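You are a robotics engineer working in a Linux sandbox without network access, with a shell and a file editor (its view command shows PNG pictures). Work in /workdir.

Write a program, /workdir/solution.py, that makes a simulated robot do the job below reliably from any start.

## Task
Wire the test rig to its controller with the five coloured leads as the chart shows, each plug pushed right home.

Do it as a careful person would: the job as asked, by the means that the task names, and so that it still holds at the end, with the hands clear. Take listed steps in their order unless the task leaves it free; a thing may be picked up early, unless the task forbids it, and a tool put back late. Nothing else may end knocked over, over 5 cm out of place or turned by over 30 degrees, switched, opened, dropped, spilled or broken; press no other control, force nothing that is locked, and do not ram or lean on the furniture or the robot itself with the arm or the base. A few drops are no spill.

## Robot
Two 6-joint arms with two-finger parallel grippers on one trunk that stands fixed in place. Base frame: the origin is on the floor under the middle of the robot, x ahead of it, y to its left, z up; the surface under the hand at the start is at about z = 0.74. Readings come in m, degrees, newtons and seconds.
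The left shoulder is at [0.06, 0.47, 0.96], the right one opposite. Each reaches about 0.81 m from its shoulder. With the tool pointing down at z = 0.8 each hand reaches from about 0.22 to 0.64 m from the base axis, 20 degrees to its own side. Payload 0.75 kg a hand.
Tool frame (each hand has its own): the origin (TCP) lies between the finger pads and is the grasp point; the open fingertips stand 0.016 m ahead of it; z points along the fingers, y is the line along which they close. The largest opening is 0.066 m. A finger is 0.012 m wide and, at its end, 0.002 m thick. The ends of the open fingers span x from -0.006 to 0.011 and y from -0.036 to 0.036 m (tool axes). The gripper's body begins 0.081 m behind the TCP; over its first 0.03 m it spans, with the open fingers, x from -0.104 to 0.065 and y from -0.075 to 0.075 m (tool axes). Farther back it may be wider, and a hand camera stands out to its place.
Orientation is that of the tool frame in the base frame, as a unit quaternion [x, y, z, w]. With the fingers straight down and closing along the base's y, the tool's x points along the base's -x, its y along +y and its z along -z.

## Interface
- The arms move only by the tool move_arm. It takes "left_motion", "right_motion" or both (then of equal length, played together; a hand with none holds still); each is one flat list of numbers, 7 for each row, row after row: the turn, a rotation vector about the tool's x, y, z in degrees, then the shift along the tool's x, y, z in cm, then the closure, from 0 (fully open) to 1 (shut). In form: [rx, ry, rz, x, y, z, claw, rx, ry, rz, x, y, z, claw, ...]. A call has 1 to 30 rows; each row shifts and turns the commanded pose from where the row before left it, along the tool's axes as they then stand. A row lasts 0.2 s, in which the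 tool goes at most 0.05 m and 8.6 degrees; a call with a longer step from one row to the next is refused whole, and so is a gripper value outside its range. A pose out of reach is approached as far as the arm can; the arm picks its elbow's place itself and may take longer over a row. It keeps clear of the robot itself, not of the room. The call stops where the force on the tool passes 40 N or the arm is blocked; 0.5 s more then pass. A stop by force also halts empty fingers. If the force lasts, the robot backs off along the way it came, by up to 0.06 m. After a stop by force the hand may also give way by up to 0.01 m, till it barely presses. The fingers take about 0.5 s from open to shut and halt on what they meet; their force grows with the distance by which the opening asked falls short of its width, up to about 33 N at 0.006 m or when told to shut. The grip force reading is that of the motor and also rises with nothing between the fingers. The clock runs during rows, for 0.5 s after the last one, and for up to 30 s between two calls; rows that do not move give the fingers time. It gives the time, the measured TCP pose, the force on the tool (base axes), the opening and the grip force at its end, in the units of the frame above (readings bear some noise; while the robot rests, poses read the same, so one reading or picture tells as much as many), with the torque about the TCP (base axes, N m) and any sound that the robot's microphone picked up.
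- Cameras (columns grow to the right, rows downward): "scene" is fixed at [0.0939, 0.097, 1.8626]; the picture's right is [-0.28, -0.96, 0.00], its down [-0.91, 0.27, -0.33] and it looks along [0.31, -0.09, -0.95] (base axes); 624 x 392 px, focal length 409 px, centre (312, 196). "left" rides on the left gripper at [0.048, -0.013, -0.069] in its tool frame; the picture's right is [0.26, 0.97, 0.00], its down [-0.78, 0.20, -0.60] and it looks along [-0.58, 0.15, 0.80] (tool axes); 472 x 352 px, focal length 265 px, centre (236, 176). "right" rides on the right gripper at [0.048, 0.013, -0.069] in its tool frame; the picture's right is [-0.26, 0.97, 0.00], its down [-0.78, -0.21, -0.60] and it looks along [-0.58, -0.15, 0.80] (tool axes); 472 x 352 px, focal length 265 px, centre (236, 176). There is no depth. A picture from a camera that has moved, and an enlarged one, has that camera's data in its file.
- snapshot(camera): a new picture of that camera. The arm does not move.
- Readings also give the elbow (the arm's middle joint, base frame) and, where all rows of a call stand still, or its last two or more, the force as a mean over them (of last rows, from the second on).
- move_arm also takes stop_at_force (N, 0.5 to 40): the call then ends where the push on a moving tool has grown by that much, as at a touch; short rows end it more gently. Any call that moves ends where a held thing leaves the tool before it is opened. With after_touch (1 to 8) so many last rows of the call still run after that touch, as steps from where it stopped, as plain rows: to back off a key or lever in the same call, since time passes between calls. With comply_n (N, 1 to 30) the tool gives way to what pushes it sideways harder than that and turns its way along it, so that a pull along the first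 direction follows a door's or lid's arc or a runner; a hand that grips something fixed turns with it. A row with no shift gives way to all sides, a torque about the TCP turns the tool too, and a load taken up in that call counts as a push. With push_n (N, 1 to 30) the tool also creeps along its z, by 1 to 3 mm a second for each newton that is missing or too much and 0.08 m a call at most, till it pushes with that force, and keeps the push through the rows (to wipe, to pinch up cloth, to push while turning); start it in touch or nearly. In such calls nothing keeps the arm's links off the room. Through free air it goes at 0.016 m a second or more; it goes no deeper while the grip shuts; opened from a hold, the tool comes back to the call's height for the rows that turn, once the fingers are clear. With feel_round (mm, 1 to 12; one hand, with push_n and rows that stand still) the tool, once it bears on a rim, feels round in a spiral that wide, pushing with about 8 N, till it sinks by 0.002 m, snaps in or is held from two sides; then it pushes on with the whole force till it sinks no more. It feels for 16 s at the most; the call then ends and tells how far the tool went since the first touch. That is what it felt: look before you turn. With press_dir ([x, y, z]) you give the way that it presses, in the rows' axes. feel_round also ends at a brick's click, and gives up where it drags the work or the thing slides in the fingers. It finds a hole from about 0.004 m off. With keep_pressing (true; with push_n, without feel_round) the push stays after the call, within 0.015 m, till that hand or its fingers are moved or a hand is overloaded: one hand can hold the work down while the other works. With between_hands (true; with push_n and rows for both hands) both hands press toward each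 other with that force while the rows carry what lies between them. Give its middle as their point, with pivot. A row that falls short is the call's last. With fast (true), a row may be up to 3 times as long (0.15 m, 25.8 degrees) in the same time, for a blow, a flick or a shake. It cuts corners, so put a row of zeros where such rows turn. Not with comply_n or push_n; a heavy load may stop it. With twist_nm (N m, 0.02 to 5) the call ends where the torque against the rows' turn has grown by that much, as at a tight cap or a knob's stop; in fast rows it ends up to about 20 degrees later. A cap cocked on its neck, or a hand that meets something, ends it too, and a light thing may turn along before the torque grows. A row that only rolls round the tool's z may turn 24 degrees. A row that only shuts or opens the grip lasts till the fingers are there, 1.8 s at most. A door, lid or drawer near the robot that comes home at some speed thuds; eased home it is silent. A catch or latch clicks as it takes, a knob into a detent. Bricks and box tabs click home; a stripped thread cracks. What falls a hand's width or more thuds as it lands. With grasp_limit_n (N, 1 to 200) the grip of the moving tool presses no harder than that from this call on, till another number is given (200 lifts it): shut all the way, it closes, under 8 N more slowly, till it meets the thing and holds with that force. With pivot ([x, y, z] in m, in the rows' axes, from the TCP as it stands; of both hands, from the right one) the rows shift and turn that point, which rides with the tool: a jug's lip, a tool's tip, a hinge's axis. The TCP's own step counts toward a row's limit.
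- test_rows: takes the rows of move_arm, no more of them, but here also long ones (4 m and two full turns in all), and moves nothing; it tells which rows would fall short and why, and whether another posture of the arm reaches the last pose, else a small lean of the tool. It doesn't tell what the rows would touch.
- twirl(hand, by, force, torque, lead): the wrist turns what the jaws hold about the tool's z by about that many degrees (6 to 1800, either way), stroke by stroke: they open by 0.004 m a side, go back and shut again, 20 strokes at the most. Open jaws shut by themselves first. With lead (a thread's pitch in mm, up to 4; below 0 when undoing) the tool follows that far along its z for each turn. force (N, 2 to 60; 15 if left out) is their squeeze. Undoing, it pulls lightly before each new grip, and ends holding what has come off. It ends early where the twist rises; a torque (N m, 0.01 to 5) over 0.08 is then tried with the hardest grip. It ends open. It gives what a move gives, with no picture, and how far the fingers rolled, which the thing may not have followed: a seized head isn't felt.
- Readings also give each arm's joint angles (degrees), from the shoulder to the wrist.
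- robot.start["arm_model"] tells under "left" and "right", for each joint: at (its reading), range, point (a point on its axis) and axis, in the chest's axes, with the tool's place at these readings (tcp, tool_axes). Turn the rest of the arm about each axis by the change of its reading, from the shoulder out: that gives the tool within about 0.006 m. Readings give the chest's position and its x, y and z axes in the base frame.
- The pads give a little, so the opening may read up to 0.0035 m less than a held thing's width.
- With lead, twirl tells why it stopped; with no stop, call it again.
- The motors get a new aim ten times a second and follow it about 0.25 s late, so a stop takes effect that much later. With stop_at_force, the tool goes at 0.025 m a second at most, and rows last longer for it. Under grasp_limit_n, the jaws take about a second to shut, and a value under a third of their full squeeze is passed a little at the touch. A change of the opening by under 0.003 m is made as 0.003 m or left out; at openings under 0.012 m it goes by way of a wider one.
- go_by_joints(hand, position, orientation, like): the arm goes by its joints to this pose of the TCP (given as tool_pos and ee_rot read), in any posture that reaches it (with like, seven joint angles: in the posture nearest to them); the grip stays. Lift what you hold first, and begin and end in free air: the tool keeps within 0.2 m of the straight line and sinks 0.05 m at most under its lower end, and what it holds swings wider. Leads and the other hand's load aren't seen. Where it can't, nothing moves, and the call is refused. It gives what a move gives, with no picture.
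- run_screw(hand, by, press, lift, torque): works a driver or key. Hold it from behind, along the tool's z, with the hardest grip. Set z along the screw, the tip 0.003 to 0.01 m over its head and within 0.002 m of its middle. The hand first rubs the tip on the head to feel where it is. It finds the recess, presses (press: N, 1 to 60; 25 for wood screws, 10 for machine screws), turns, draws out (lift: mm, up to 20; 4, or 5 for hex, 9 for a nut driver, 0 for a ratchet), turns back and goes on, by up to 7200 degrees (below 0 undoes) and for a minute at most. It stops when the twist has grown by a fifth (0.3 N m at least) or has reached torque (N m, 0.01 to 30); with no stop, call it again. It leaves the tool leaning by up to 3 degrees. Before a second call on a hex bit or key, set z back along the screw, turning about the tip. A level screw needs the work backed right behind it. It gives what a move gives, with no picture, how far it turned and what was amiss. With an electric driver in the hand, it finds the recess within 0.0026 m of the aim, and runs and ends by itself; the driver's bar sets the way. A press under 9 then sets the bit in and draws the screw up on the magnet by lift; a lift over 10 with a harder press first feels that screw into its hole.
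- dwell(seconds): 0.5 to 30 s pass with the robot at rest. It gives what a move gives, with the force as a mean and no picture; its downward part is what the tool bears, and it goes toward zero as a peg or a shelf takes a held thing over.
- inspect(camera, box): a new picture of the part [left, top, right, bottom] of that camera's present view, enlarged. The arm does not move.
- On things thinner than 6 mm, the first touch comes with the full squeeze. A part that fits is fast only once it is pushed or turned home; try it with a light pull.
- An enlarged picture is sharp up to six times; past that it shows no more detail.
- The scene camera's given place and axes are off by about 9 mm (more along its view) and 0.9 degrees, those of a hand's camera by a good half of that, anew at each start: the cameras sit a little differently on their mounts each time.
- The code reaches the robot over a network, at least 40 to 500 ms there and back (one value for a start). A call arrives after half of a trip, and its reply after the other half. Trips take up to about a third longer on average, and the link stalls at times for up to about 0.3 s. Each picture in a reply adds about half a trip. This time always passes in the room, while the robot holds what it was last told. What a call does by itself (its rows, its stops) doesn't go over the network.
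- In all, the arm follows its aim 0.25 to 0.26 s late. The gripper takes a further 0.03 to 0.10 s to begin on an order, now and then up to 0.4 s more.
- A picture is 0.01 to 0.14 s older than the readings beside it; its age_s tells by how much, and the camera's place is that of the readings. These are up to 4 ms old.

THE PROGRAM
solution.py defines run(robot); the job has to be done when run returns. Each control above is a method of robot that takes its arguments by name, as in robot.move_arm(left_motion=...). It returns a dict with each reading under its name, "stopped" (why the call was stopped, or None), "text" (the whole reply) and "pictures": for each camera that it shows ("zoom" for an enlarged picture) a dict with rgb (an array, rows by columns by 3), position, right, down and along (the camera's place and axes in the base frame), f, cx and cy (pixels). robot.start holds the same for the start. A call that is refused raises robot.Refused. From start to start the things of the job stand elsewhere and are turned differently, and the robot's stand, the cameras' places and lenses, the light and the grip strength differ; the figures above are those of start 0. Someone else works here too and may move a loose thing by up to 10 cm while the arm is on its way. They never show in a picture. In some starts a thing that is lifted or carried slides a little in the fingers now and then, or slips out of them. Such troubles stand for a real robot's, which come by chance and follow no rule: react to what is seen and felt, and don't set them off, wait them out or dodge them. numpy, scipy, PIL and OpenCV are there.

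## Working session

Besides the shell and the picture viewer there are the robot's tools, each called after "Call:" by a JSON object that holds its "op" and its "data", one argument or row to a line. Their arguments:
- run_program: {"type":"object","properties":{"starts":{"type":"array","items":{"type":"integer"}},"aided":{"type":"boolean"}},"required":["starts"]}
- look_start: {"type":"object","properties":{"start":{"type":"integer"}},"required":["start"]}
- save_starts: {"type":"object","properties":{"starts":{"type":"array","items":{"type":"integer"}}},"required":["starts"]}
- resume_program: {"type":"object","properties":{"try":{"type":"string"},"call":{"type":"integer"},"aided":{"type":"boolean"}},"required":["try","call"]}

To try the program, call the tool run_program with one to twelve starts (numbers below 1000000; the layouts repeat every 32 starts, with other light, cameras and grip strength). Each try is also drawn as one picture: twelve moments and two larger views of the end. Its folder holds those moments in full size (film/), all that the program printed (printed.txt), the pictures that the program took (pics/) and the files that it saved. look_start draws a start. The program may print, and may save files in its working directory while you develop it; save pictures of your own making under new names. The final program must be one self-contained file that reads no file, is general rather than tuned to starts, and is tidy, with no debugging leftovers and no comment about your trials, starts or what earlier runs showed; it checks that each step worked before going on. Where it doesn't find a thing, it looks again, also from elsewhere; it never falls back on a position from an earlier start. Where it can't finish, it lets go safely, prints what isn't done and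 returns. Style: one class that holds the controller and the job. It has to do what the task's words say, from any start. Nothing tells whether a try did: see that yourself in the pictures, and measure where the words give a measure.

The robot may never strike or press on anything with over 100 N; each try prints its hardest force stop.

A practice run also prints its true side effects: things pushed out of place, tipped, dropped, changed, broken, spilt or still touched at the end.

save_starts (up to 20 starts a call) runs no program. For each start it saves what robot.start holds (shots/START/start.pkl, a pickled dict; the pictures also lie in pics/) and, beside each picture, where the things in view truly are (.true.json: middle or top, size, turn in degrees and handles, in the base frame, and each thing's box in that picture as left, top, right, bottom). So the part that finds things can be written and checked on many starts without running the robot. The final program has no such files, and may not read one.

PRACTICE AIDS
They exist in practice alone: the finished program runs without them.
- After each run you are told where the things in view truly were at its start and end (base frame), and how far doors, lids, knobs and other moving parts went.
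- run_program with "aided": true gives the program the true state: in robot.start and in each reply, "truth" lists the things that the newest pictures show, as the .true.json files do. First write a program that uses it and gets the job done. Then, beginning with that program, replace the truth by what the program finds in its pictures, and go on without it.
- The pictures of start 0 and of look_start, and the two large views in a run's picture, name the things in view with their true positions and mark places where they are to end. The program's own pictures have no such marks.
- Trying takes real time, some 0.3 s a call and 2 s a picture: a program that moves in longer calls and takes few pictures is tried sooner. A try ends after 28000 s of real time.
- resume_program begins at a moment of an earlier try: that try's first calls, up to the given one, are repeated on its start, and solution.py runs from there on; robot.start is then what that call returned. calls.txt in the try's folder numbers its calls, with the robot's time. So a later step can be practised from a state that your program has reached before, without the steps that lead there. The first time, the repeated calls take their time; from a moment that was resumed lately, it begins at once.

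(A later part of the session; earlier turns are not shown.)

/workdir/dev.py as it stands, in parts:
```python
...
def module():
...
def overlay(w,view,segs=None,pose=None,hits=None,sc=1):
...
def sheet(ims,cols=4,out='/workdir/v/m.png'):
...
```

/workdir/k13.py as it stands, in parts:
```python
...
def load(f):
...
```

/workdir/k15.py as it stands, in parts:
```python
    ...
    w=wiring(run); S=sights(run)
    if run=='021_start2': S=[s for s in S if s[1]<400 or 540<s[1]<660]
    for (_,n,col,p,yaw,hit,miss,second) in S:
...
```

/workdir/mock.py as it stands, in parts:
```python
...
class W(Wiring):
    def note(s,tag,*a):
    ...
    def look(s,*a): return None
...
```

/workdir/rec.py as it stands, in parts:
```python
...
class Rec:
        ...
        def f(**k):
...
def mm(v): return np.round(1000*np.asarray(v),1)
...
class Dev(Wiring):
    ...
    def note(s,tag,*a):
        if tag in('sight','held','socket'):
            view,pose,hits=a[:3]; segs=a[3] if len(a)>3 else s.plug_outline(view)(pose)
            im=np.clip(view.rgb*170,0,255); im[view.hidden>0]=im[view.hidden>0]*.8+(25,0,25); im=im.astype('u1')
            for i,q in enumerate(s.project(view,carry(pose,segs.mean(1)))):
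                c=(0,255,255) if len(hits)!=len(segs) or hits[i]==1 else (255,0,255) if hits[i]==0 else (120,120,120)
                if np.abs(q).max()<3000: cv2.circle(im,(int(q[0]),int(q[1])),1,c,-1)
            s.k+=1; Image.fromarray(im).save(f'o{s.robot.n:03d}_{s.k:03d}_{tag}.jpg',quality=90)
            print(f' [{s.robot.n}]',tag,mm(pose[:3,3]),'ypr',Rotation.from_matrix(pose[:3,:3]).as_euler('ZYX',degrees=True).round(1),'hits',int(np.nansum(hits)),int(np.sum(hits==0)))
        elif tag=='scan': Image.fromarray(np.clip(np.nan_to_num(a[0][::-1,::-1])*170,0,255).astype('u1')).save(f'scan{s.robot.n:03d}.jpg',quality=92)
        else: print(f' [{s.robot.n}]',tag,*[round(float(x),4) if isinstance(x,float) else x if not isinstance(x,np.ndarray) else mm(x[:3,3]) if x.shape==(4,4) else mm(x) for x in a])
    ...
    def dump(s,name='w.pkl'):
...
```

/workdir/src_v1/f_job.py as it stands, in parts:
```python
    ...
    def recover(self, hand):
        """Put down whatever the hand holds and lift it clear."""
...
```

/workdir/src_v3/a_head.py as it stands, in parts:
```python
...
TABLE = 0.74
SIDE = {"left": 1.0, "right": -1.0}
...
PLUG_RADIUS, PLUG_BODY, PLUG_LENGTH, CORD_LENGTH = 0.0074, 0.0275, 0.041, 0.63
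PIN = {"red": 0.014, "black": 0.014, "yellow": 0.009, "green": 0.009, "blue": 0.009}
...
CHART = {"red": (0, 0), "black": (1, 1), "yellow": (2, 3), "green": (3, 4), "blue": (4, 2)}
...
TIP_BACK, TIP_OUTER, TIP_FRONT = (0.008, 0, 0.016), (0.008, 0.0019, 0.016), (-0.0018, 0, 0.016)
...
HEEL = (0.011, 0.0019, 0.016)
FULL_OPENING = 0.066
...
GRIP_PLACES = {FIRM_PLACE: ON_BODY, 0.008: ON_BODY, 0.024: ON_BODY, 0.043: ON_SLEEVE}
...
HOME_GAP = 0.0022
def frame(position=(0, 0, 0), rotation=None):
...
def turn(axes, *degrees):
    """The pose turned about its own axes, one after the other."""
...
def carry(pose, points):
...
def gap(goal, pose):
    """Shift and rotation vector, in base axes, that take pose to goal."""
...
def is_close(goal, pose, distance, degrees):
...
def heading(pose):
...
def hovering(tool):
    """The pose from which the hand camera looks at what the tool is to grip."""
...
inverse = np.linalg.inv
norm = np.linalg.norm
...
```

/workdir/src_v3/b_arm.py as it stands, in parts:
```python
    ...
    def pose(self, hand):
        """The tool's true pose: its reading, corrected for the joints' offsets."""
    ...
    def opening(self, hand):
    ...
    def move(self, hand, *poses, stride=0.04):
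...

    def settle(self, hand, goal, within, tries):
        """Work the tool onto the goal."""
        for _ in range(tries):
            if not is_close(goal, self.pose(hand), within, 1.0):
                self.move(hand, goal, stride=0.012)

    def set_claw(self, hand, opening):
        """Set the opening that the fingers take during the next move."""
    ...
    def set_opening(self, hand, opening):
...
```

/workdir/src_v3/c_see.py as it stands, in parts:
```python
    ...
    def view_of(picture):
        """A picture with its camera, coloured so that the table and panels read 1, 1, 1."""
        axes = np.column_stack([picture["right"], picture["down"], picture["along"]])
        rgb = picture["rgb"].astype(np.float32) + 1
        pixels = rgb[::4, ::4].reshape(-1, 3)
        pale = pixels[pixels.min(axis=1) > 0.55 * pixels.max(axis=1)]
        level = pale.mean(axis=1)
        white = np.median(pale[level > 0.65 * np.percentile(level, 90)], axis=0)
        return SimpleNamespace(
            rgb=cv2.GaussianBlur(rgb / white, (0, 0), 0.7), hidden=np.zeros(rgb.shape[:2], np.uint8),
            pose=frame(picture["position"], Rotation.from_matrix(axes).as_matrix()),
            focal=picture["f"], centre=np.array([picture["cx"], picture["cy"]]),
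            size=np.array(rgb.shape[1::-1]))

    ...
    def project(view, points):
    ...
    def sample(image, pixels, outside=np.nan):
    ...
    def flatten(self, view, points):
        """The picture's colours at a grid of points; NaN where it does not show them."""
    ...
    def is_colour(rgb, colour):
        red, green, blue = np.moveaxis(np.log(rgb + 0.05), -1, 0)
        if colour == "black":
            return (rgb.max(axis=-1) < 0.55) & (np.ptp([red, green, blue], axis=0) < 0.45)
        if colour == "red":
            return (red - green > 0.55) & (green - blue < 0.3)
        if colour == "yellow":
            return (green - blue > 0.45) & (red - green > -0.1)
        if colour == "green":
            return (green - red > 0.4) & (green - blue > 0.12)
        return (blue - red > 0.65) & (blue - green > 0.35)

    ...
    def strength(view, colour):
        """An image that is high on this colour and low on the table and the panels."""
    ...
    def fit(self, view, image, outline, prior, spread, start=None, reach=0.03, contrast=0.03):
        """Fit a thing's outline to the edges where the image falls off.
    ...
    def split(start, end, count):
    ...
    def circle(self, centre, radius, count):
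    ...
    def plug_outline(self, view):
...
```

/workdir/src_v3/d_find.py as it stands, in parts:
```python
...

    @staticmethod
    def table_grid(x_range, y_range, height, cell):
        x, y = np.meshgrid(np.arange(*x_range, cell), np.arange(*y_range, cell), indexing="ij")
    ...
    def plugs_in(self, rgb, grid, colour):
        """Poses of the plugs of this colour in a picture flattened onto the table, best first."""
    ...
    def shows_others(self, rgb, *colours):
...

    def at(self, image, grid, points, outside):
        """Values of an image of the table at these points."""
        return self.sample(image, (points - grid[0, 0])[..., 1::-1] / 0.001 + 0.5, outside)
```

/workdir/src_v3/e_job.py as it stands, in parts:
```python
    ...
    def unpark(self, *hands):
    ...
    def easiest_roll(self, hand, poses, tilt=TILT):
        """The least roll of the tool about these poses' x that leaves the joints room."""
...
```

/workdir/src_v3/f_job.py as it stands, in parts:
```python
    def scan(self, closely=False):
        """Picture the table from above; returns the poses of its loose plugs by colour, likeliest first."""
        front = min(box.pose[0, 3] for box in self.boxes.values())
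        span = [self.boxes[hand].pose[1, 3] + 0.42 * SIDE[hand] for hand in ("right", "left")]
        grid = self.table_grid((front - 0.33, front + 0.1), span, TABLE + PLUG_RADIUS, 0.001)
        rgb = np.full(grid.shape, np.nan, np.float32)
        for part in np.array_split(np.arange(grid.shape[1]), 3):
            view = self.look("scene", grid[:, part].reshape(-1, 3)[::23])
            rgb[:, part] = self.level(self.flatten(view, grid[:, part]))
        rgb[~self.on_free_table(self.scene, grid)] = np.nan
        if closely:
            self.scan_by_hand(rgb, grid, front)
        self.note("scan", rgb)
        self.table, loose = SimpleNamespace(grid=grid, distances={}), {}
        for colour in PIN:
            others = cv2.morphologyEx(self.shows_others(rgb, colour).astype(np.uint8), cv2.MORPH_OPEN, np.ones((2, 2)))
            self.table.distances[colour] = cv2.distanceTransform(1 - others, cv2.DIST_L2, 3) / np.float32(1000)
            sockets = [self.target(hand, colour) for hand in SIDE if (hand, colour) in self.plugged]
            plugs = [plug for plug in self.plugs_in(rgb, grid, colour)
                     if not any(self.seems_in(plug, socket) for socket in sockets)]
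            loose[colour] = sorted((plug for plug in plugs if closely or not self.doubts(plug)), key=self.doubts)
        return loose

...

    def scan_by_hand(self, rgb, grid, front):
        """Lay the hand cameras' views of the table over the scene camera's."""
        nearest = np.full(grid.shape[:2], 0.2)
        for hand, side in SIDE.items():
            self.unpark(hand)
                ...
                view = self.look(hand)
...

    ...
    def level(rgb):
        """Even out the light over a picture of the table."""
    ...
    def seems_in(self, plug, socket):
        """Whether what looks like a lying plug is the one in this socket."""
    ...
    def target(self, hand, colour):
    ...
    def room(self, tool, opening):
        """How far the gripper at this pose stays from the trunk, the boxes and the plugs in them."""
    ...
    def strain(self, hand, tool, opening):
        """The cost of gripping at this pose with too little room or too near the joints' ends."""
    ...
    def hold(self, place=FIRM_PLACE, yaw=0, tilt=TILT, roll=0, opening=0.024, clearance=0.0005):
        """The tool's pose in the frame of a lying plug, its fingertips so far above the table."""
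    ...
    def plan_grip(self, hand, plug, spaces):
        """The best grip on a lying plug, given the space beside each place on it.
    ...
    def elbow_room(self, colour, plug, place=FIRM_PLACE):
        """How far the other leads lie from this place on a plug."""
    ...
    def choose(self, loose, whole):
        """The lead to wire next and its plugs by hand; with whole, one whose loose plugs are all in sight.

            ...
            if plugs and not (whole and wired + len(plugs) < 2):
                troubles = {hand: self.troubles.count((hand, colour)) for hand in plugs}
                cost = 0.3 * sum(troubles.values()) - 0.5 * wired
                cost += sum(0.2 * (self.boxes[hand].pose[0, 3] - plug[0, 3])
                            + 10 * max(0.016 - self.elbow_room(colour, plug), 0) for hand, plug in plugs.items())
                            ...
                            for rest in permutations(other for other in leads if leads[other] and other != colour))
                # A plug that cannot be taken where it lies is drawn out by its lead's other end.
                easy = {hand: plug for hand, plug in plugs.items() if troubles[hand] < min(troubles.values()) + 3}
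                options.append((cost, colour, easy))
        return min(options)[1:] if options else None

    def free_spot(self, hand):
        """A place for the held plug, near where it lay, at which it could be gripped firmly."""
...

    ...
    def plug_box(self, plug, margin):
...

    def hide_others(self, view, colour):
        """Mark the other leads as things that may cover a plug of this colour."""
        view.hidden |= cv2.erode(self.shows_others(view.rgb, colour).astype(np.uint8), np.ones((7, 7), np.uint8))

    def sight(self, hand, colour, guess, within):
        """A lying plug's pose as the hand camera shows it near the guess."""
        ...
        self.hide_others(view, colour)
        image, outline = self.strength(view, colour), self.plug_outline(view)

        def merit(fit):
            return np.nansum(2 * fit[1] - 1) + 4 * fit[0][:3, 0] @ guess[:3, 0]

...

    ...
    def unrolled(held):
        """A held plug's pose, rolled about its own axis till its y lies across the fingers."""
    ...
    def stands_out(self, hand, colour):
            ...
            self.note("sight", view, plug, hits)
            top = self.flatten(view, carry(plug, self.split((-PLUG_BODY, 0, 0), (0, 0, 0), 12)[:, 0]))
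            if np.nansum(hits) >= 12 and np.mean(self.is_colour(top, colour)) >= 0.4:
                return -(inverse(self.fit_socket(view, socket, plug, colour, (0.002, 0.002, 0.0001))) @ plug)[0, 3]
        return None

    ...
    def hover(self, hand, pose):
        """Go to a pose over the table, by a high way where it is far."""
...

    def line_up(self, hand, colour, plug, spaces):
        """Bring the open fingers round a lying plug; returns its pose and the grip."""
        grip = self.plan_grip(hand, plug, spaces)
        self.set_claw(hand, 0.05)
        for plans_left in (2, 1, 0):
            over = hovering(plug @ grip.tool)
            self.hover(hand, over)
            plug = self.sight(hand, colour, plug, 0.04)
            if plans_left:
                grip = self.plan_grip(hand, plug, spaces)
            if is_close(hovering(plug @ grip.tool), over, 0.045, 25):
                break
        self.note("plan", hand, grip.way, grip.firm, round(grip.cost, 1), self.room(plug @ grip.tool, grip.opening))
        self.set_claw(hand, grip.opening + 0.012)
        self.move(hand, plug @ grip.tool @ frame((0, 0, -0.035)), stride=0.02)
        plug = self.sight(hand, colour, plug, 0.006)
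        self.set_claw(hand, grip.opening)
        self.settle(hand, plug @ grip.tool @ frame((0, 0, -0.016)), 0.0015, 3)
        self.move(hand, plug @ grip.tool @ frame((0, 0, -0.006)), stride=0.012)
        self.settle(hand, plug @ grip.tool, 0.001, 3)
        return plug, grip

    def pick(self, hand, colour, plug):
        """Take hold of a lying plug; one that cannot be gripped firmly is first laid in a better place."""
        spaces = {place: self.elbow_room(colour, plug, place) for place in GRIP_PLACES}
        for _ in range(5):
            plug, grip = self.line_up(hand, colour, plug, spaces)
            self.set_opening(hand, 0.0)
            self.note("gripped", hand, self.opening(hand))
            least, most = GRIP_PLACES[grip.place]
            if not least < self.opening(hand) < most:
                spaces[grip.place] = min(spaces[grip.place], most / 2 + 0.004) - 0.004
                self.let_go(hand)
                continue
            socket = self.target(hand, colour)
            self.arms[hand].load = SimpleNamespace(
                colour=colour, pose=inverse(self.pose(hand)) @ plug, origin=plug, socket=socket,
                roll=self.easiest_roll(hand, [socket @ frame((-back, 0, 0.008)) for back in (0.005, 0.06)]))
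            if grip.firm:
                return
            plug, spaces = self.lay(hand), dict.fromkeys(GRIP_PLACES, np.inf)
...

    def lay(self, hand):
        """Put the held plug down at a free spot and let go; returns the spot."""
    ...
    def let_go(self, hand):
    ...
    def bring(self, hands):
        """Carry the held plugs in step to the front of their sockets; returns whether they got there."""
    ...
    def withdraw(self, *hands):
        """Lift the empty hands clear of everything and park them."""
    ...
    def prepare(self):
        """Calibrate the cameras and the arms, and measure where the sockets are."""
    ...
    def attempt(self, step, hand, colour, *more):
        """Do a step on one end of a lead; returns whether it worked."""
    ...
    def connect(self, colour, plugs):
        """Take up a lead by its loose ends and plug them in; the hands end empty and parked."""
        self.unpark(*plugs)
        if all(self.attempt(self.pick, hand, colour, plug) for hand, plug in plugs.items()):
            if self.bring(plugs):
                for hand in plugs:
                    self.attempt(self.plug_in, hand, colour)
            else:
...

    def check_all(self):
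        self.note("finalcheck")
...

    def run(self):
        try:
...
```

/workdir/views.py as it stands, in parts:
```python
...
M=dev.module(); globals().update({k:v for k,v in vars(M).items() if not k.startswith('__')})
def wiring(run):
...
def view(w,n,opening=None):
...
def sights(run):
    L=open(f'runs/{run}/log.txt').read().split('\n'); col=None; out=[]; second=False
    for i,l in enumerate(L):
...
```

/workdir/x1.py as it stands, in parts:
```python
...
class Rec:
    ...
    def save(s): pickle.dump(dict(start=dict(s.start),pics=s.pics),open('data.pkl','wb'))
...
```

View /workdir/v/m.png

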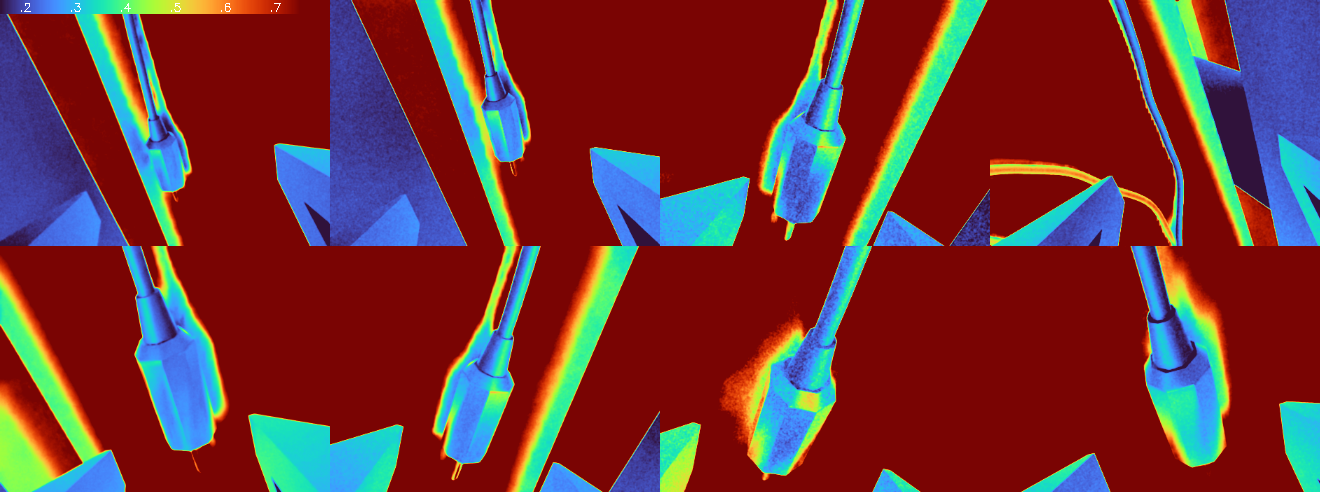

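```bash
cd /workdir && cat > k16.py <<'E'
from views import *
ims=[];ims2=[]
for run,n in (('022_start16',371),('022_start34',263),('022_start34',243),('022_start34',409),('022_start12',398),('021_start2',344),('021_start0',201),('021_start14',276)):
    w=wiring(run); h,v=view(w,n,.04); r=cv2.GaussianBlur(v.rgb,(0,0),1.5); g=np.log(r[...,2]/(r[...,0]+r[...,1])*2)
    im=cv2.applyColorMap(np.clip((g+.15)/.4*255,0,255).astype('u1'),cv2.COLORMAP_TURBO)[...,::-1]
    ims.append(cv2.resize(im,None,fx=.7,fy=.7))
bar=cv2.applyColorMap(np.tile(np.linspace(0,255,300).astype('u1'),(14,1)),cv2.COLORMAP_TURBO)[...,::-1].copy()
for k in range(-1,3): cv2.putText(bar,f'{k/10}',(int((k/10+.15)/.4*300)-6,11),0,.4,(255,255,255),1)
ims[0][:14,:300]=bar
dev.sheet(ims,4)
E
python3 k16.py
```

```text
(no output)
```

View /workdir/v/m.png

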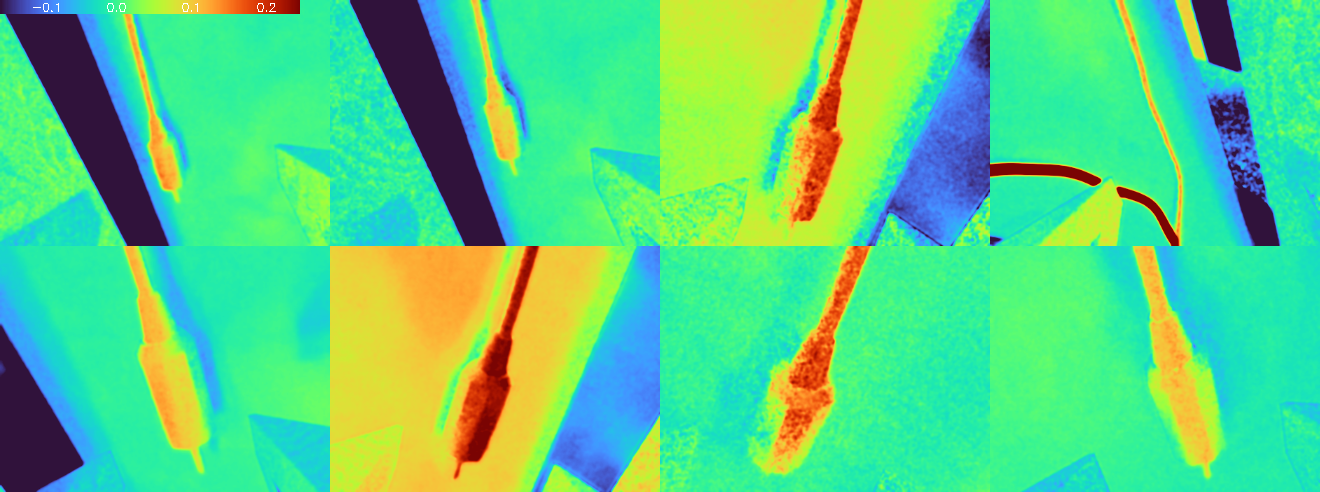

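```bash
cd /workdir && cat > k17.py <<'E'
from views import *
ims=[]
for run in ('022_start16','022_start34','022_start5','021_start0','022_start24','022_start7','022_start21','022_start27'):
    fs=sorted(glob.glob(f'runs/{run}/pics/*_zoom.png'),key=lambda f:int(f.split('/')[-1].split('_')[0])); f=fs[0]
    p=json.load(open(f[:-3]+'json')); p['rgb']=np.array(Image.open(f).convert('RGB')); w=wiring(run); v=w.view_of(p); v.pose=w.scene.pose
    front=w.boxes['right'].pose[0,3]; y=w.boxes['right'].pose[1,3]; grid=w.table_grid((front-.33,front-.13),(y-.33,y),.7474,.001)
    rgb=w.level(w.flatten(v,grid))[::-1,::-1]
    r=cv2.GaussianBlur(np.nan_to_num(rgb,nan=1),(0,0),1.5); g=np.log(r[...,2]/(r[...,0]+r[...,1])*2)
    ims+=[np.clip(np.nan_to_num(rgb)*170,0,255).astype('u1'),cv2.applyColorMap(np.clip((g+.15)/.4*255,0,255).astype('u1'),cv2.COLORMAP_TURBO)[...,::-1]]
dev.sheet(ims,4)
E
python3 k17.py
```

```text
(no output)
```

View /workdir/v/m.png

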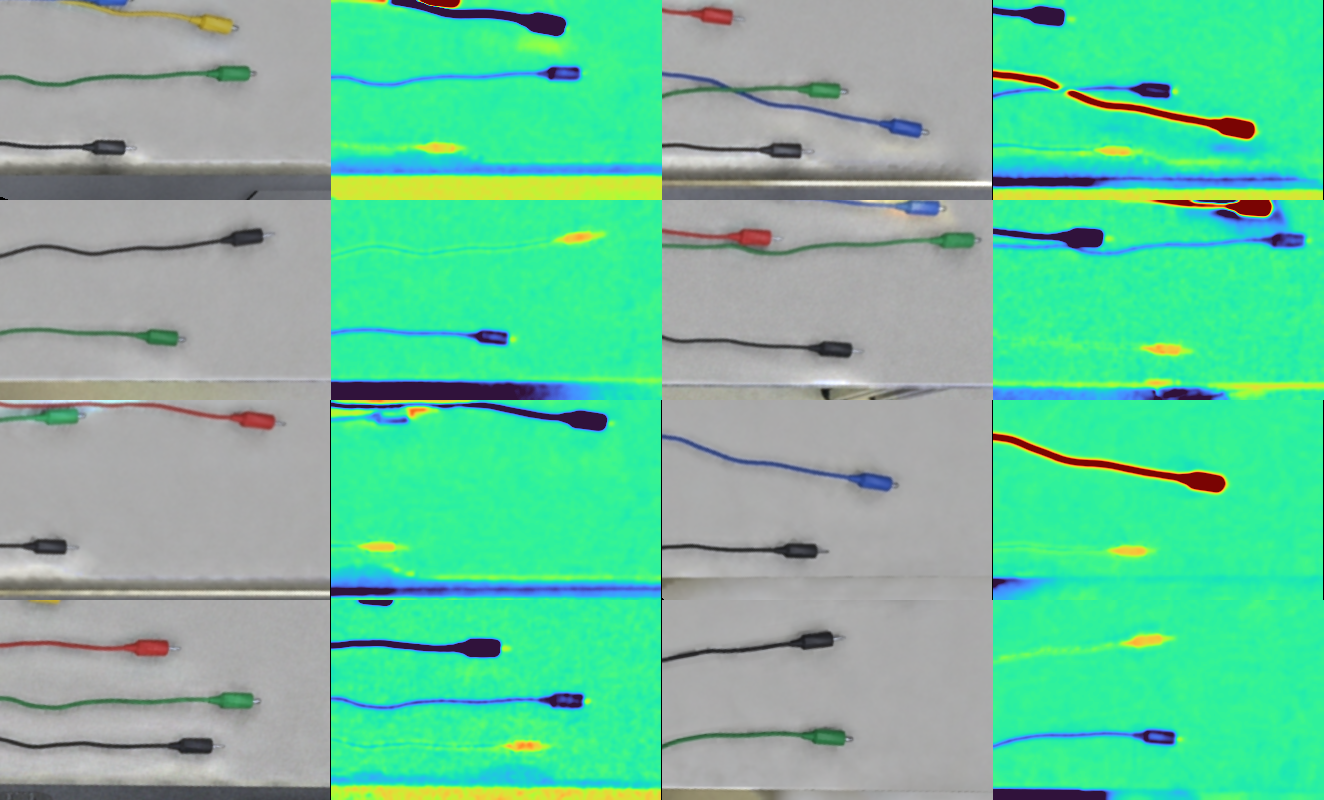

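```bash
cd /workdir && cat > ed.py <<'E'
def sub(f,a,b):
    f='/workdir/src/'+f; s=open(f).read(); assert s.count(a)==1,(f,a,s.count(a)); open(f,'w').write(s.replace(a,b))
def between(f,a,b,new):
    f='/workdir/src/'+f; s=open(f).read(); i=s.index(a); j=s.index(b,i+1); open(f,'w').write(s[:i]+new+s[j:])
E
python3 - <<'E'
from ed import *
sub('c_see.py','''        level = pale.mean(axis=1)
        white = np.median(pale[level > 0.65 * np.percentile(level, 90)], axis=0)
''','''        level = pale.mean(axis=1, keepdims=True)
        lit = level[:, 0] > 0.65 * np.percentile(level, 90)
        white = np.median((pale / level)[lit], axis=0) * np.median(level[lit])
''')
sub('c_see.py','''            return (rgb.max(axis=-1) < 0.55) & (np.ptp([red, green, blue], axis=0) < 0.45)
''','''            # The black plastic is a little bluer than the table, and shadows are less so.
            return (rgb.max(axis=-1) < 0.55) & (np.ptp([red, green, blue], axis=0) < 0.45) & (2 * blue > red + green)
''')
sub('f_job.py','''        view.hidden |= cv2.erode(self.shows_others(view.rgb, colour).astype(np.uint8), np.ones((7, 7), np.uint8))
''','''        view.hidden |= cv2.blur(self.shows_others(view.rgb, colour).astype(np.float32), (7, 7)) > 0.9
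''')
sub('f_job.py','''        image, outline = self.strength(view, colour), self.plug_outline(view)
''','''        image, outline = self.strength(view, colour), self.plug_outline(view)
        if colour == "black":
            image += HUE_GAIN * np.clip(np.log(cv2.GaussianBlur(view.rgb, (0, 0), HUE_BLUR)) @ np.float32([-0.5, -0.5, 1]), -0.05, HUE_TOP)
''')
E
cat > k18.py <<'E'
from views import *
import sys,time
M.HUE_GAIN,M.HUE_BLUR,M.HUE_TOP=map(float,sys.argv[1:4])
rng=np.random.default_rng(0); ims=[]; stat=[]
try: D=pickle.load(open('black_views.pkl','rb'))
except Exception:
    D=[]
    for run in sorted(r[5:] for r in glob.glob('runs/02[12]_*')):
        w=wiring(run); L=open(f'runs/{run}/log.txt').read().split('\n'); last={}
        for (_,n,col,p,yaw,hit,miss,second) in sights(run):
            if col!='black' or (run=='021_start2' and not(n<370 or n in(393,395,541,641,643,651,653))): continue
            h,v=view(w,n,.036 if second else .05); z=TABLE+PLUG_RADIUS; eye=v.pose[:3,3]
            ray=v.pose[:3,:3]@np.r_[(v.size/2-v.centre)/v.focal,1]; q=eye+(p-eye)*(z-eye[2])/(p[2]-eye[2])
            if (run,n) in (('022_start34',263),): q,yaw=np.array([.2187,-.3989,z]),-90
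            if (run,n) in (('022_start16',397),('022_start16',424)): q,yaw=np.array([.212,-.348,z]),-90
            if q[0]<.2: continue
            D.append((run,n,h,v,q,yaw,second))
    pickle.dump(D,open('black_views.pkl','wb'))
w=wiring('022_start5')
for run,n,h,v,q,yaw,second in D:
    v.hidden=v.hidden.copy(); w.look=lambda *a:v; got=[]; w.note=lambda tag,*a:got.append(a); res=[]
    for k in range(2):
        g=frame(q+np.r_[rng.normal(0,.002 if second else .006,2),0])@turn('z',yaw+rng.normal(0,3))
        try: w.sight(h,'black',g,.006 if second else .04); ok=True
        except RuntimeError: ok=False
        _,pl,hits=got[-1]; res.append(pl)
    d=norm(res[0][:3,3]-res[1][:3,3]); stat.append((pl[2,3]*1000,np.nanmean(hits),d*1000,ok,norm(pl[:3,3]-q)*1000))
    if not ok or np.nanmean(hits)<.75 or d>.002 or norm(pl[:3,3]-q)>.004:
        im=dev.overlay(w,v,w.plug_outline(v)(pl),pl,hits); c=w.project(v,carry(pl,(-.018,0,0))).astype(int); r=110 if second else 75
        im=cv2.resize(np.pad(im,((r,r),(r,r),(0,0)))[max(c[1],0):max(c[1],0)+2*r,max(c[0],0):max(c[0],0)+2*r],(170,170)).copy()
        cv2.putText(im,f'{run[9:]}:{n} d{d*1000:.0f} {int(np.nansum(hits))}/{int(np.sum(hits==0))} {"" if ok else "X"}',(2,12),0,.4,(255,255,0),1); ims.append(im)
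a=np.array(stat,float); print(sys.argv[1:],len(a),'z',np.percentile(a[:,0],[0,10,50,90,100]).round(1),'hit',np.percentile(a[:,1],[0,10,50]).round(2),'repeat',np.percentile(a[:,2],[50,90,100]).round(1),'moved',np.percentile(a[:,4],[50,90]).round(1),'fail',int(len(a)-a[:,3].sum()),len(ims)); dev.sheet(ims[:24],8)
E
for p in "0 1.5 .08" "3 1.5 .08" "6 1.0 .05" "6 1.5 .08"; do python3 k18.py $p; done
```

```text
['0', '1.5', '.08'] 124 z [745.7 746.6 747.2 748.  750.1] hit [0.6  0.76 0.88] repeat [0.1 0.9 1.8] moved [0.8 2.6] fail 0 11
['3', '1.5', '.08'] 124 z [745.4 746.3 747.1 747.9 750.1] hit [0.74 0.83 0.93] repeat [0.1 0.8 6.7] moved [0.9 2.9] fail 0 11
['6', '1.0', '.05'] 124 z [745.6 746.3 747.1 748.  749.5] hit [0.66 0.82 0.91] repeat [ 0.2  0.9 27.4] moved [1.  2.8] fail 0 14
['6', '1.5', '.08'] 124 z [745.2 746.1 747.  747.9 750.2] hit [0.74 0.84 0.93] repeat [ 0.2  1.4 27.3] moved [1.1 3.1] fail 0 16
```

```bash
cd /workdir && python3 k18.py 3 1.5 .08 && cp v/m.png v/a.png && python3 k18.py 0 1.5 .08 && python3 -c "
from PIL import Image; import numpy as np
Image.fromarray(np.vstack([np.array(Image.open('v/a.png')),np.array(Image.open('v/m.png'))])).save('v/m.png')"
```

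```text
['3', '1.5', '.08'] 124 z [745.4 746.3 747.1 747.9 750.1] hit [0.74 0.83 0.93] repeat [0.1 0.8 6.7] moved [0.9 2.9] fail 0 11
['0', '1.5', '.08'] 124 z [745.7 746.6 747.2 748.  750.1] hit [0.6  0.76 0.88] repeat [0.1 0.9 1.8] moved [0.8 2.6] fail 0 11
```

View /workdir/v/m.png

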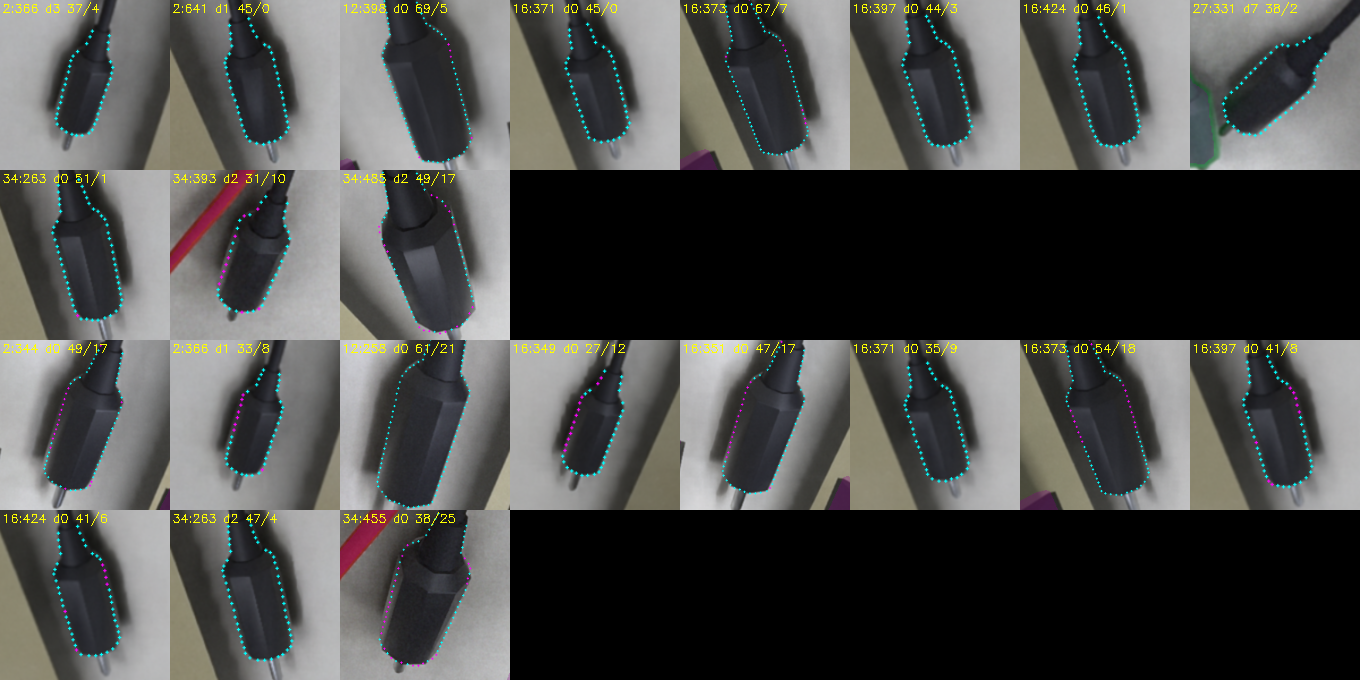

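```bash
cd /workdir && python3 - <<'E'
from ed import *
F='f_job.py'
sub('b_arm.py' if 'def settle' in open('src/b_arm.py').read() else 'a_head.py','''        """Work the tool onto the goal."""
        for _ in range(tries):
            if not is_close(goal, self.pose(hand), within, 1.0):
''','''        """Work the tool onto the goal, unless it bears on the table."""
        for _ in range(tries):
            if not is_close(goal, self.pose(hand), within, 1.0) and self.state[hand + "_ft_force"][2] < 15:
''')
between(F,'    def hide_others(','    @staticmethod\n    def unrolled(','''    def look_past_others(self, hand, colour, plug, margin):
        """A picture of a plug's place, in which the other leads are marked as things that may cover it."""
        view = self.look(hand, self.plug_box(plug, margin))
        others = cv2.blur(self.shows_others(view.rgb, colour).astype(np.float32), (7, 7)) > 0.9
        view.others = (others & (view.hidden == 0)).astype(np.uint8)
        view.hidden |= others
        return view

    def share(self, view, mask, pose, low, high, outside=0):
        """How much of a block in a pose's frame lies on a mask of the picture."""
        points = list(product(*(np.arange(first, last + 1e-4, 0.002) for first, last in zip(low, high))))
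        return self.sample(mask, self.project(view, carry(pose, points)), outside).mean()

    def filled(self, view, plug, colour):
        """How much of a plug's body has its colour in the picture, of the part that is in sight."""
        body = plug, (0.002 - PLUG_BODY, -0.004, 0), (-0.001, 0.004, 0)
        shown = (view.hidden == 0).astype(np.float32)
        return self.share(view, shown * self.is_colour(view.rgb, colour), *body) / max(self.share(view, shown, *body), 0.3)

    def sight(self, hand, colour, guess, within):
        """A lying plug's pose as the hand camera shows it near the guess, and whether other leads crowd it."""
        view = self.look_past_others(hand, colour, guess, within + 0.01)
        x, y, z = guess[:3, 3]
        grid = self.table_grid((x - 0.1, x + 0.1), (y - 0.1, y + 0.1), z, 0.001)
        starts = [guess] + [plug @ half_turn for plug in self.plugs_in(self.flatten(view, grid), grid, colour)[:2]
                            for half_turn in (np.eye(4), frame((-0.032, 0, 0)) @ turn("z", 180))]
        image, outline = self.strength(view, colour), self.plug_outline(view)

        def merit(fit):
            return np.nansum(2 * fit[1] - 1) + 20 * self.filled(view, fit[0], colour) + 4 * fit[0][:3, 0] @ guess[:3, 0]

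        # The height is held at first, lest the plug and its shadow pass for a nearer plug.
        plug, _ = max((self.fit(view, image, outline, start, [0.01, 0.01, 0.0001, 20, 1, 15], reach=0.04)
                       for start in starts), key=merit)
        plug, hits = max((self.fit(view, image, outline, plug, [0.003, 0.003, 0.0015, 20, 3, 5],
                                   plug @ frame((0, aside, 0)), reach=0.012)
                          for aside in (0, -0.002, 0.002, -0.004, 0.004)), key=merit)
        self.note("sight", view, plug, hits)
        if (np.nansum(hits) < 14 or np.nanmean(hits) < 0.55 or self.filled(view, plug, colour) < 0.5
                or norm(plug[:3, 3] - guess[:3, 3]) > 0.02 + 1.5 * within):
            raise RuntimeError("no plug lies flat where it was seen")
        height = np.clip(plug[2, 3], TABLE + PLUG_RADIUS - 0.003, TABLE + PLUG_RADIUS + 0.006)
        plug = frame((*plug[:2, 3], height)) @ turn("z", heading(plug))
        return plug, self.share(view, view.others, plug, (-0.04, -0.012, 0.004), (0.012, 0.012, 0.018)) > 0.01

''')
sub(F,'''            top = self.flatten(view, carry(plug, self.split((-PLUG_BODY, 0, 0), (0, 0, 0), 12)[:, 0]))
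            if np.nansum(hits) >= 12 and np.mean(self.is_colour(top, colour)) >= 0.4:
''','''            if np.nansum(hits) >= 12 and self.filled(view, plug, colour) >= 0.4:
''')
between(F,'    def line_up(','    def lay(','''    def line_up(self, hand, colour, plug, spaces):
        """Bring the open fingers round a lying plug; returns its pose, the grip and whether other leads crowd it."""
        grip = self.plan_grip(hand, plug, spaces)
        self.set_claw(hand, 0.05)
        for plans_left in (2, 1, 0):
            over = hovering(plug @ grip.tool)
            self.hover(hand, over)
            plug, _ = self.sight(hand, colour, plug, 0.04)
            if plans_left:
                grip = self.plan_grip(hand, plug, spaces)
            if is_close(hovering(plug @ grip.tool), over, 0.045, 25):
                break
        self.note("plan", hand, grip.way, grip.firm, round(grip.cost, 1), self.room(plug @ grip.tool, grip.opening))
        self.set_claw(hand, grip.opening + 0.012)
        self.move(hand, plug @ grip.tool @ frame((0, 0, -0.035)), stride=0.02)
        plug, crowded = self.sight(hand, colour, plug, 0.006)
        if crowded:
            plug = self.edge_in(hand, colour, plug, grip)
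        else:
            self.set_claw(hand, grip.opening)
            self.settle(hand, plug @ grip.tool @ frame((0, 0, -0.016)), 0.0015, 3)
        self.move(hand, plug @ grip.tool @ frame((0, 0, -0.006)), stride=0.012)
        self.settle(hand, plug @ grip.tool, 0.001, 3)
        return plug, grip, crowded

    def edge_in(self, hand, colour, plug, grip):
        """Slide the shut fingers over a plug and open them there, so that no other lead gets between them.

        Returns the plug's pose after that.
        """
        tips = carry(grip.tool, (HEEL, TIP_FRONT))
        rise = PLUG_RADIUS + 0.0015 - (tips[:, 1:] @ -grip.tool[1:3, 2]).min() / norm(grip.tool[1:3, 2])
        entry = plug @ grip.tool @ frame((0, 0, -rise / norm(grip.tool[1:3, 2])))
        above = frame((0, 0, -0.04))
        self.move(hand, entry @ above, stride=0.02)
        view = self.look_past_others(hand, colour, plug, 0.04)

        def risk(start):
            crossing = self.share(view, view.hidden, start, (-0.006, -0.006, 0), (0.016, 0.006, 0.016), 1)
            return crossing + 3 * norm(gap(start, entry)) + (self.room(start, 0.0) < 0.003)

        start = min((frame((x, y, 0)) @ entry for x, y in product(np.arange(-0.03, 0.031, 0.006), repeat=2)), key=risk)
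        self.note("edge", view, plug, start, entry, risk(start))
        self.set_opening(hand, 0.0)
        self.move(hand, start @ above, start @ frame((0, 0, -0.004)), stride=0.015)
        self.settle(hand, start, 0.001, 2)
        self.settle(hand, entry, 0.0015, 2)
        self.set_opening(hand, grip.opening)
        return self.sight(hand, colour, plug, 0.006)[0]

    def draw_back(self, hand):
        """Draw the held plug back from under the other leads."""
        load = self.arms[hand].load
        goal = frame(-0.035 * load.origin[:3, 0] + (0, 0, 0.004)) @ self.pose(hand)
        if self.room(goal, 0.015) > 0.003:
            self.move(hand, goal, stride=0.012)
            load.origin = load.origin @ frame((-0.035, 0, 0))

    def is_fouled(self, hand):
        """Lift the held plug a little; returns whether another lead comes along on it."""
        load = self.arms[hand].load
        self.move(hand, frame((0, 0, 0.03)) @ self.pose(hand), stride=0.012)
        plug = self.pose(hand) @ load.pose
        view = self.look_past_others(hand, load.colour, plug, 0.012)
        self.note("foul", view, plug, self.share(view, view.others, plug, (-0.026, -0.003, 0.004), (0, 0.003, 0.004)))
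        return self.share(view, view.others, plug, (-0.026, -0.003, 0.004), (0, 0.003, 0.004)) > 0.04

    def pick(self, hand, colour, plug):
        """Take hold of a lying plug; one that cannot be gripped firmly is first laid in a better place."""
        spaces = {place: self.elbow_room(colour, plug, place) for place in GRIP_PLACES}
        for _ in range(5):
            plug, grip, crowded = self.line_up(hand, colour, plug, spaces)
            self.set_opening(hand, 0.0)
            self.note("gripped", hand, self.opening(hand))
            least, most = GRIP_PLACES[grip.place]
            if not least < self.opening(hand) < most:
                spaces[grip.place] = min(spaces[grip.place], most / 2 + 0.004) - 0.004
                self.let_go(hand)
                continue
            socket = self.target(hand, colour)
            self.arms[hand].load = SimpleNamespace(
                colour=colour, pose=inverse(self.pose(hand)) @ plug, origin=plug, socket=socket,
                roll=self.easiest_roll(hand, [socket @ frame((-back, 0, 0.008)) for back in (0.005, 0.06)]))
            if crowded:
                self.draw_back(hand)
            if grip.firm and not (crowded and self.is_fouled(hand)):
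                return
            plug, spaces = self.lay(hand), dict.fromkeys(GRIP_PLACES, np.inf)
        raise RuntimeError("the plug cannot be gripped firmly")

    def tug(self, hand, colour):
        """Draw a plug that cannot be found or taken into the open by its cord."""
        cord = self.table.grid[self.table.leads[colour]]
        if not len(cord):
            raise RuntimeError("the lead is not in sight")
        end, rgb, grid = cord[np.argmax(SIDE[hand] * cord[:, 1])], self.table.rgb, self.table.grid
        self.set_claw(hand, 0.05)
        tool = self.plan_tug(hand, colour, rgb, grid, end)
        self.hover(hand, hovering(tool))
        x, y, z = tool[:3, 3]
        grid = self.table_grid((x - 0.05, x + 0.05), (y - 0.05, y + 0.05), TABLE + 0.004, 0.001)
        tool = self.plan_tug(hand, colour, self.flatten(self.look(hand), grid), grid, end)
        self.note("tug", hand, end, tool, round(heading(tool)))
        self.set_claw(hand, 0.03)
        self.move(hand, tool @ frame((0, 0, -0.04)), tool @ frame((0, 0, -0.004)), stride=0.015)
        self.settle(hand, tool, 0.001, 2)
        self.set_opening(hand, 0.0)
        self.note("gripped", hand, self.opening(hand))
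        pull = (tool[:3, 3] - end) * (1, 1, 0)
        pull *= np.clip(norm(pull) + 0.02, 0.08, 0.14) / norm(pull)
        pull[0] = np.clip(tool[0, 3] + pull[0], 0.29, self.boxes[hand].pose[0, 3] - 0.1) - tool[0, 3]
        self.move(hand, *(frame(share * pull + (0, 0, up)) @ tool for share, up in ((0.1, 0.05), (0.9, 0.05), (1, 0.012))),
                  stride=0.015)
        self.let_go(hand)
        self.shunned.clear()

''')
sub(F,'''    def free_spot(''','''    def plan_tug(self, hand, colour, rgb, grid, end):
        """The tool's pose that takes a lead by a free stretch of its cord, not far from this end."""
        own, space = self.leads_in(rgb, colour)
        points = grid[own]
        costs = np.abs(norm(points - end, axis=1) - 0.09) + 10 * np.maximum(0.025 - space[own], 0)
        for point in points[np.argsort(costs)][::20]:
            stretch = points[norm(points - point, axis=1) < 0.012]
            x, y, _ = np.linalg.svd(stretch - stretch.mean(axis=0))[2][0]
            place = frame((*stretch.mean(axis=0)[:2], TABLE + PLUG_RADIUS)) @ turn("z", np.degrees(np.arctan2(y, x)))
            for yaw in (0, 180):
                tool = place @ self.hold(0, yaw, 10, opening=0.03, clearance=0.0)
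                if len(stretch) > 30 and self.strain(hand, tool, 0.03) == 0:
                    return tool
        raise RuntimeError("the cord cannot be reached")

    def free_spot(''')
between(F,'        self.table, loose = ','    def scan_by_hand(','''        rgb[grid[..., 0] < front - 0.315] = np.nan
        self.table, loose = SimpleNamespace(rgb=rgb, grid=grid, leads={}, distances={}), {}
        for colour in PIN:
            self.table.leads[colour], self.table.distances[colour] = self.leads_in(rgb, colour)
            sockets = [self.target(hand, colour) for hand in SIDE if (hand, colour) in self.plugged]
            plugs = [plug for plug in self.plugs_in(rgb, grid, colour)
                     if plug[0, 3] > front - 0.297 and not any(self.seems_in(plug, socket) for socket in sockets)]
            loose[colour] = sorted((plug for plug in plugs if self.failures_at(plug) < 2 + closely), key=self.failures_at)
        return loose

    def failures_at(self, plug):
        """How often a hand has failed to take a plug at this place."""
        return sum(is_close(plug, spot, 0.02, 181) for spot in self.shunned)

''')
sub('d_find.py','''    def at(self''','''    def leads_in(self, rgb, colour):
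        """Where a picture flattened onto the table shows this lead, and how far each place is from the others."""
        own, others = (cv2.morphologyEx(mask.astype(np.uint8), cv2.MORPH_OPEN, np.ones((2, 2)))
                       for mask in (self.is_colour(rgb, colour), self.shows_others(rgb, colour)))
        return own > 0, cv2.distanceTransform(1 - others, cv2.DIST_L2, 3) / np.float32(1000)

    def at(self''')
between(F,'                troubles = {hand: self.troubles.count','                cost += sum(0.2','''                cost = 0.3 * sum(self.troubles.count((hand, colour)) for hand in plugs) - 0.5 * wired
''')
between(F,'                # A plug that cannot be taken where','        return min(options)[1:]','''                options.append((cost, colour, plugs))
''')
between(F,'        if all(self.attempt(self.pick','        for hand in plugs:\n            self.attempt(self.put_back','''        for hand, plug in plugs.items():
            if not self.attempt(self.pick, hand, colour, plug):
                self.shunned.append(plug)
                break
        else:
            if self.bring(plugs):
                for hand in plugs:
                    self.attempt(self.plug_in, hand, colour)
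            else:
                self.troubles += [(hand, colour) for hand in plugs]
''')
between(F,'    def check_all(','    def run(self)','''    def recover(self, hand, colour):
        """Look for a missing plug in its socket, or else draw it out by its cord."""
        self.unpark(hand)
        self.set_claw(hand, FULL_OPENING)
        self.attempt(self.check, hand, colour)
        if (hand, colour) not in self.plugged:
            self.attempt(self.tug, hand, colour)
        self.withdraw(hand)

    def check_all(self):
        self.note("finalcheck")
        self.unpark(*SIDE)
        for hand in SIDE:
            self.set_claw(hand, FULL_OPENING)
            for colour in sorted(PIN, key=lambda colour: CHART[colour][hand == "right"]):
                self.attempt(self.check, hand, colour)
            self.withdraw(hand)

    def undone(self):
        return [end for end in product(SIDE, PIN) if self.plugged.get(end, np.inf) >= HOME_GAP]

    def plug_all(self, patience):
        """Plug in the loose ends, till none is left or so many steps have failed."""
        while len(self.troubles) < patience:
            missing = [end for end in self.undone() if end not in self.plugged]
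            if not missing:
                return
            task = self.choose(self.scan(), whole=True) or self.choose(self.scan(closely=True), whole=False)
            if task:
                self.connect(*task)
            else:
                self.recover(*min(missing, key=self.troubles.count))

    def wire(self):
        self.prepare()
        for patience in (10, 20, 30):
            self.plug_all(patience)
            self.check_all()
            if not self.undone():
                return

''')
s=open('rec.py').read()
s=s.replace("""        elif tag=='scan':""","""        elif tag in('edge','foul'):
            view,pose=a[:2]; im=np.clip(view.rgb*170,0,255); im[view.hidden>0]=im[view.hidden>0]*.8+(25,0,25); im=im.astype('u1')
            pts=[(carry(pose,s.plug_outline(view)(pose).mean(1)),(0,255,255))]+[(carry(t,[(x,0,z) for x in(-.002,.011) for z in(.016,.01,.004)]),c) for t,c in zip(a[2:-1],((255,255,0),(255,0,0)))]
            for P,c in pts:
                for q in s.project(view,P): cv2.circle(im,(int(q[0]),int(q[1])),2,c,-1)
            s.k+=1; Image.fromarray(im).save(f'o{s.robot.n:03d}_{s.k:03d}_{tag}.jpg',quality=90); print(f' [{s.robot.n}]',tag,*[mm(t[:3,3]) for t in a[2:-1]],round(float(a[-1]),3))
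        elif tag=='scan':""")
open('rec.py','w').write(s)
E
cat mock.py | head -60; python3 -c "import dev; dev.module()"
```

```text
import dev,pickle,json,sys,time,numpy as np
M=dev.module(); globals().update({k:v for k,v in vars(M).items() if not k.startswith('__')})
M.FRICTION*=0; M.FRICTION_PER_REACH*=0
lay=pickle.load(open('lay.pkl','rb'))
class R:
    class Refused(Exception): pass
    def __init__(s,start): s.start=start; s.t=0; s.calls=0
    def move_arm(s,**k):
        w=s.w; st=dict(w.state); st['stopped']=None; s.calls+=1
        assert len({len(v) for v in k.values()})==1
        for key,v in k.items():
            h=key[:-7]; rows=np.reshape(v,(-1,7)); assert len(rows)<=30
            for r in rows:
                assert norm(r[:3])<=8.6 and norm(r[3:6])<=5,r
                s.cmd[h]=s.cmd[h]@frame(r[3:6]/100,Rotation.from_rotvec(np.radians(r[:3])).as_matrix())
                q=w.solve(h,s.cmd[h],s.q[h])
                if q is None: s.bad.append((h,s.tag,'unreach')); continue
                dq=np.degrees(np.abs(q-s.q[h]).max()); s.q[h]=q; L=w.arms[h].limits
                sp=np.degrees(np.minimum(q-L[:,0],L[:,1]-q).min()); rm=w.room(s.cmd[h],.026)
                if dq>16: s.bad.append((h,s.tag,'jump',round(dq)))
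                if sp<1: s.bad.append((h,s.tag,'limit',np.degrees(q).round().tolist()))
                if np.degrees(q[4])<2: s.bad.append((h,s.tag,'wrist',round(np.degrees(q[4]))))
                if rm<.002 and s.tag not in('insert',): s.bad.append((h,s.tag,'room',round(rm*1000,1),s.cmd[h][:3,3].round(3).tolist()))
            st[h+'_tool_pos']=s.cmd[h][:3,3]; st[h+'_ee_rot']=Rotation.from_matrix(s.cmd[h][:3,:3]).as_quat()
            st[h+'_joint angles']=np.degrees(np.insert(s.q[h],2,0)); st[h+'_opening']=max(.066*(1-r[6]),.0146)
        s.t+=.2*len(rows)+.8
        return st
class W(Wiring):
    def note(s,tag,*a):
        if tag=='plan' and not a[2]: s.info.append((a[0][0],s.col,a[1][1:4],a[3]))
        if tag=='spot': s.info.append(('spot',a[1][:2,3].round(2).tolist(),a[2]))
    def look(s,*a): return None
    def sight(s,hand,colour,guess,within): return guess
    def fit_held(s,hand,view): return s.arms[hand].load.pose
    def fit_socket(s,view,socket,*a): return socket
    def stands_out(s,hand,colour):
        socket=s.target(hand,colour)
        for back, up, tilt in ((0.035, 0.095, 8), (0.06, 0.075, 15)):
            stand = socket @ frame((-back, 0, up)); roll = s.easiest_roll(hand, [stand], tilt)
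            s.move(hand, stand @ frame((0, up * np.tan(np.radians(-roll)), 0)) @ attitude(tilt, roll))
        return 0.
    def scan(s,closely=False): return {c:[] if ('left',c) in s.plugged else v for c,v in s.loose.items()}
    def elbow_room(s,*a): return .1
    def prepare(s): s.park(*SIDE)
    def connect(s,c,p): s.col=c; s.order.append(c[:3]); Wiring.connect(s,c,p)
    def press(s,hand,home,*a): s.move(hand,home); return 0.
for n in ('hover','line_up','lay','bring','insert','check','withdraw','unpark','let_go'):
    def mk(n,f):
        def g(s,*a):
            old=s.robot.tag; s.robot.tag=n
            try: return f(s,*a)
            finally: s.robot.tag=old
        return g
    setattr(W,n,mk(n,getattr(W,n)))
def make(k):
    st=pickle.load(open(f'shots/{k}/start.pkl','rb')); r=R(st); w=W(r); r.w=w; r.tag=''; r.bad=[]; w.info=[]; w.order=[]
    r.cmd={h:w.reading(h) for h in SIDE}; r.q={h:w.joints(h) for h in SIDE}
    T=json.load(open(f'shots/{k}/pics/000_scene.true.json'))['things']
    x,y=lay[k]; x=.495 if abs(x-.495)<.01 else .545
    w.boxes['right'].pose=frame((x,y-.176,TABLE)); w.boxes['left'].pose=frame((x,y-.176+.425,TABLE)); w.loose={}
```

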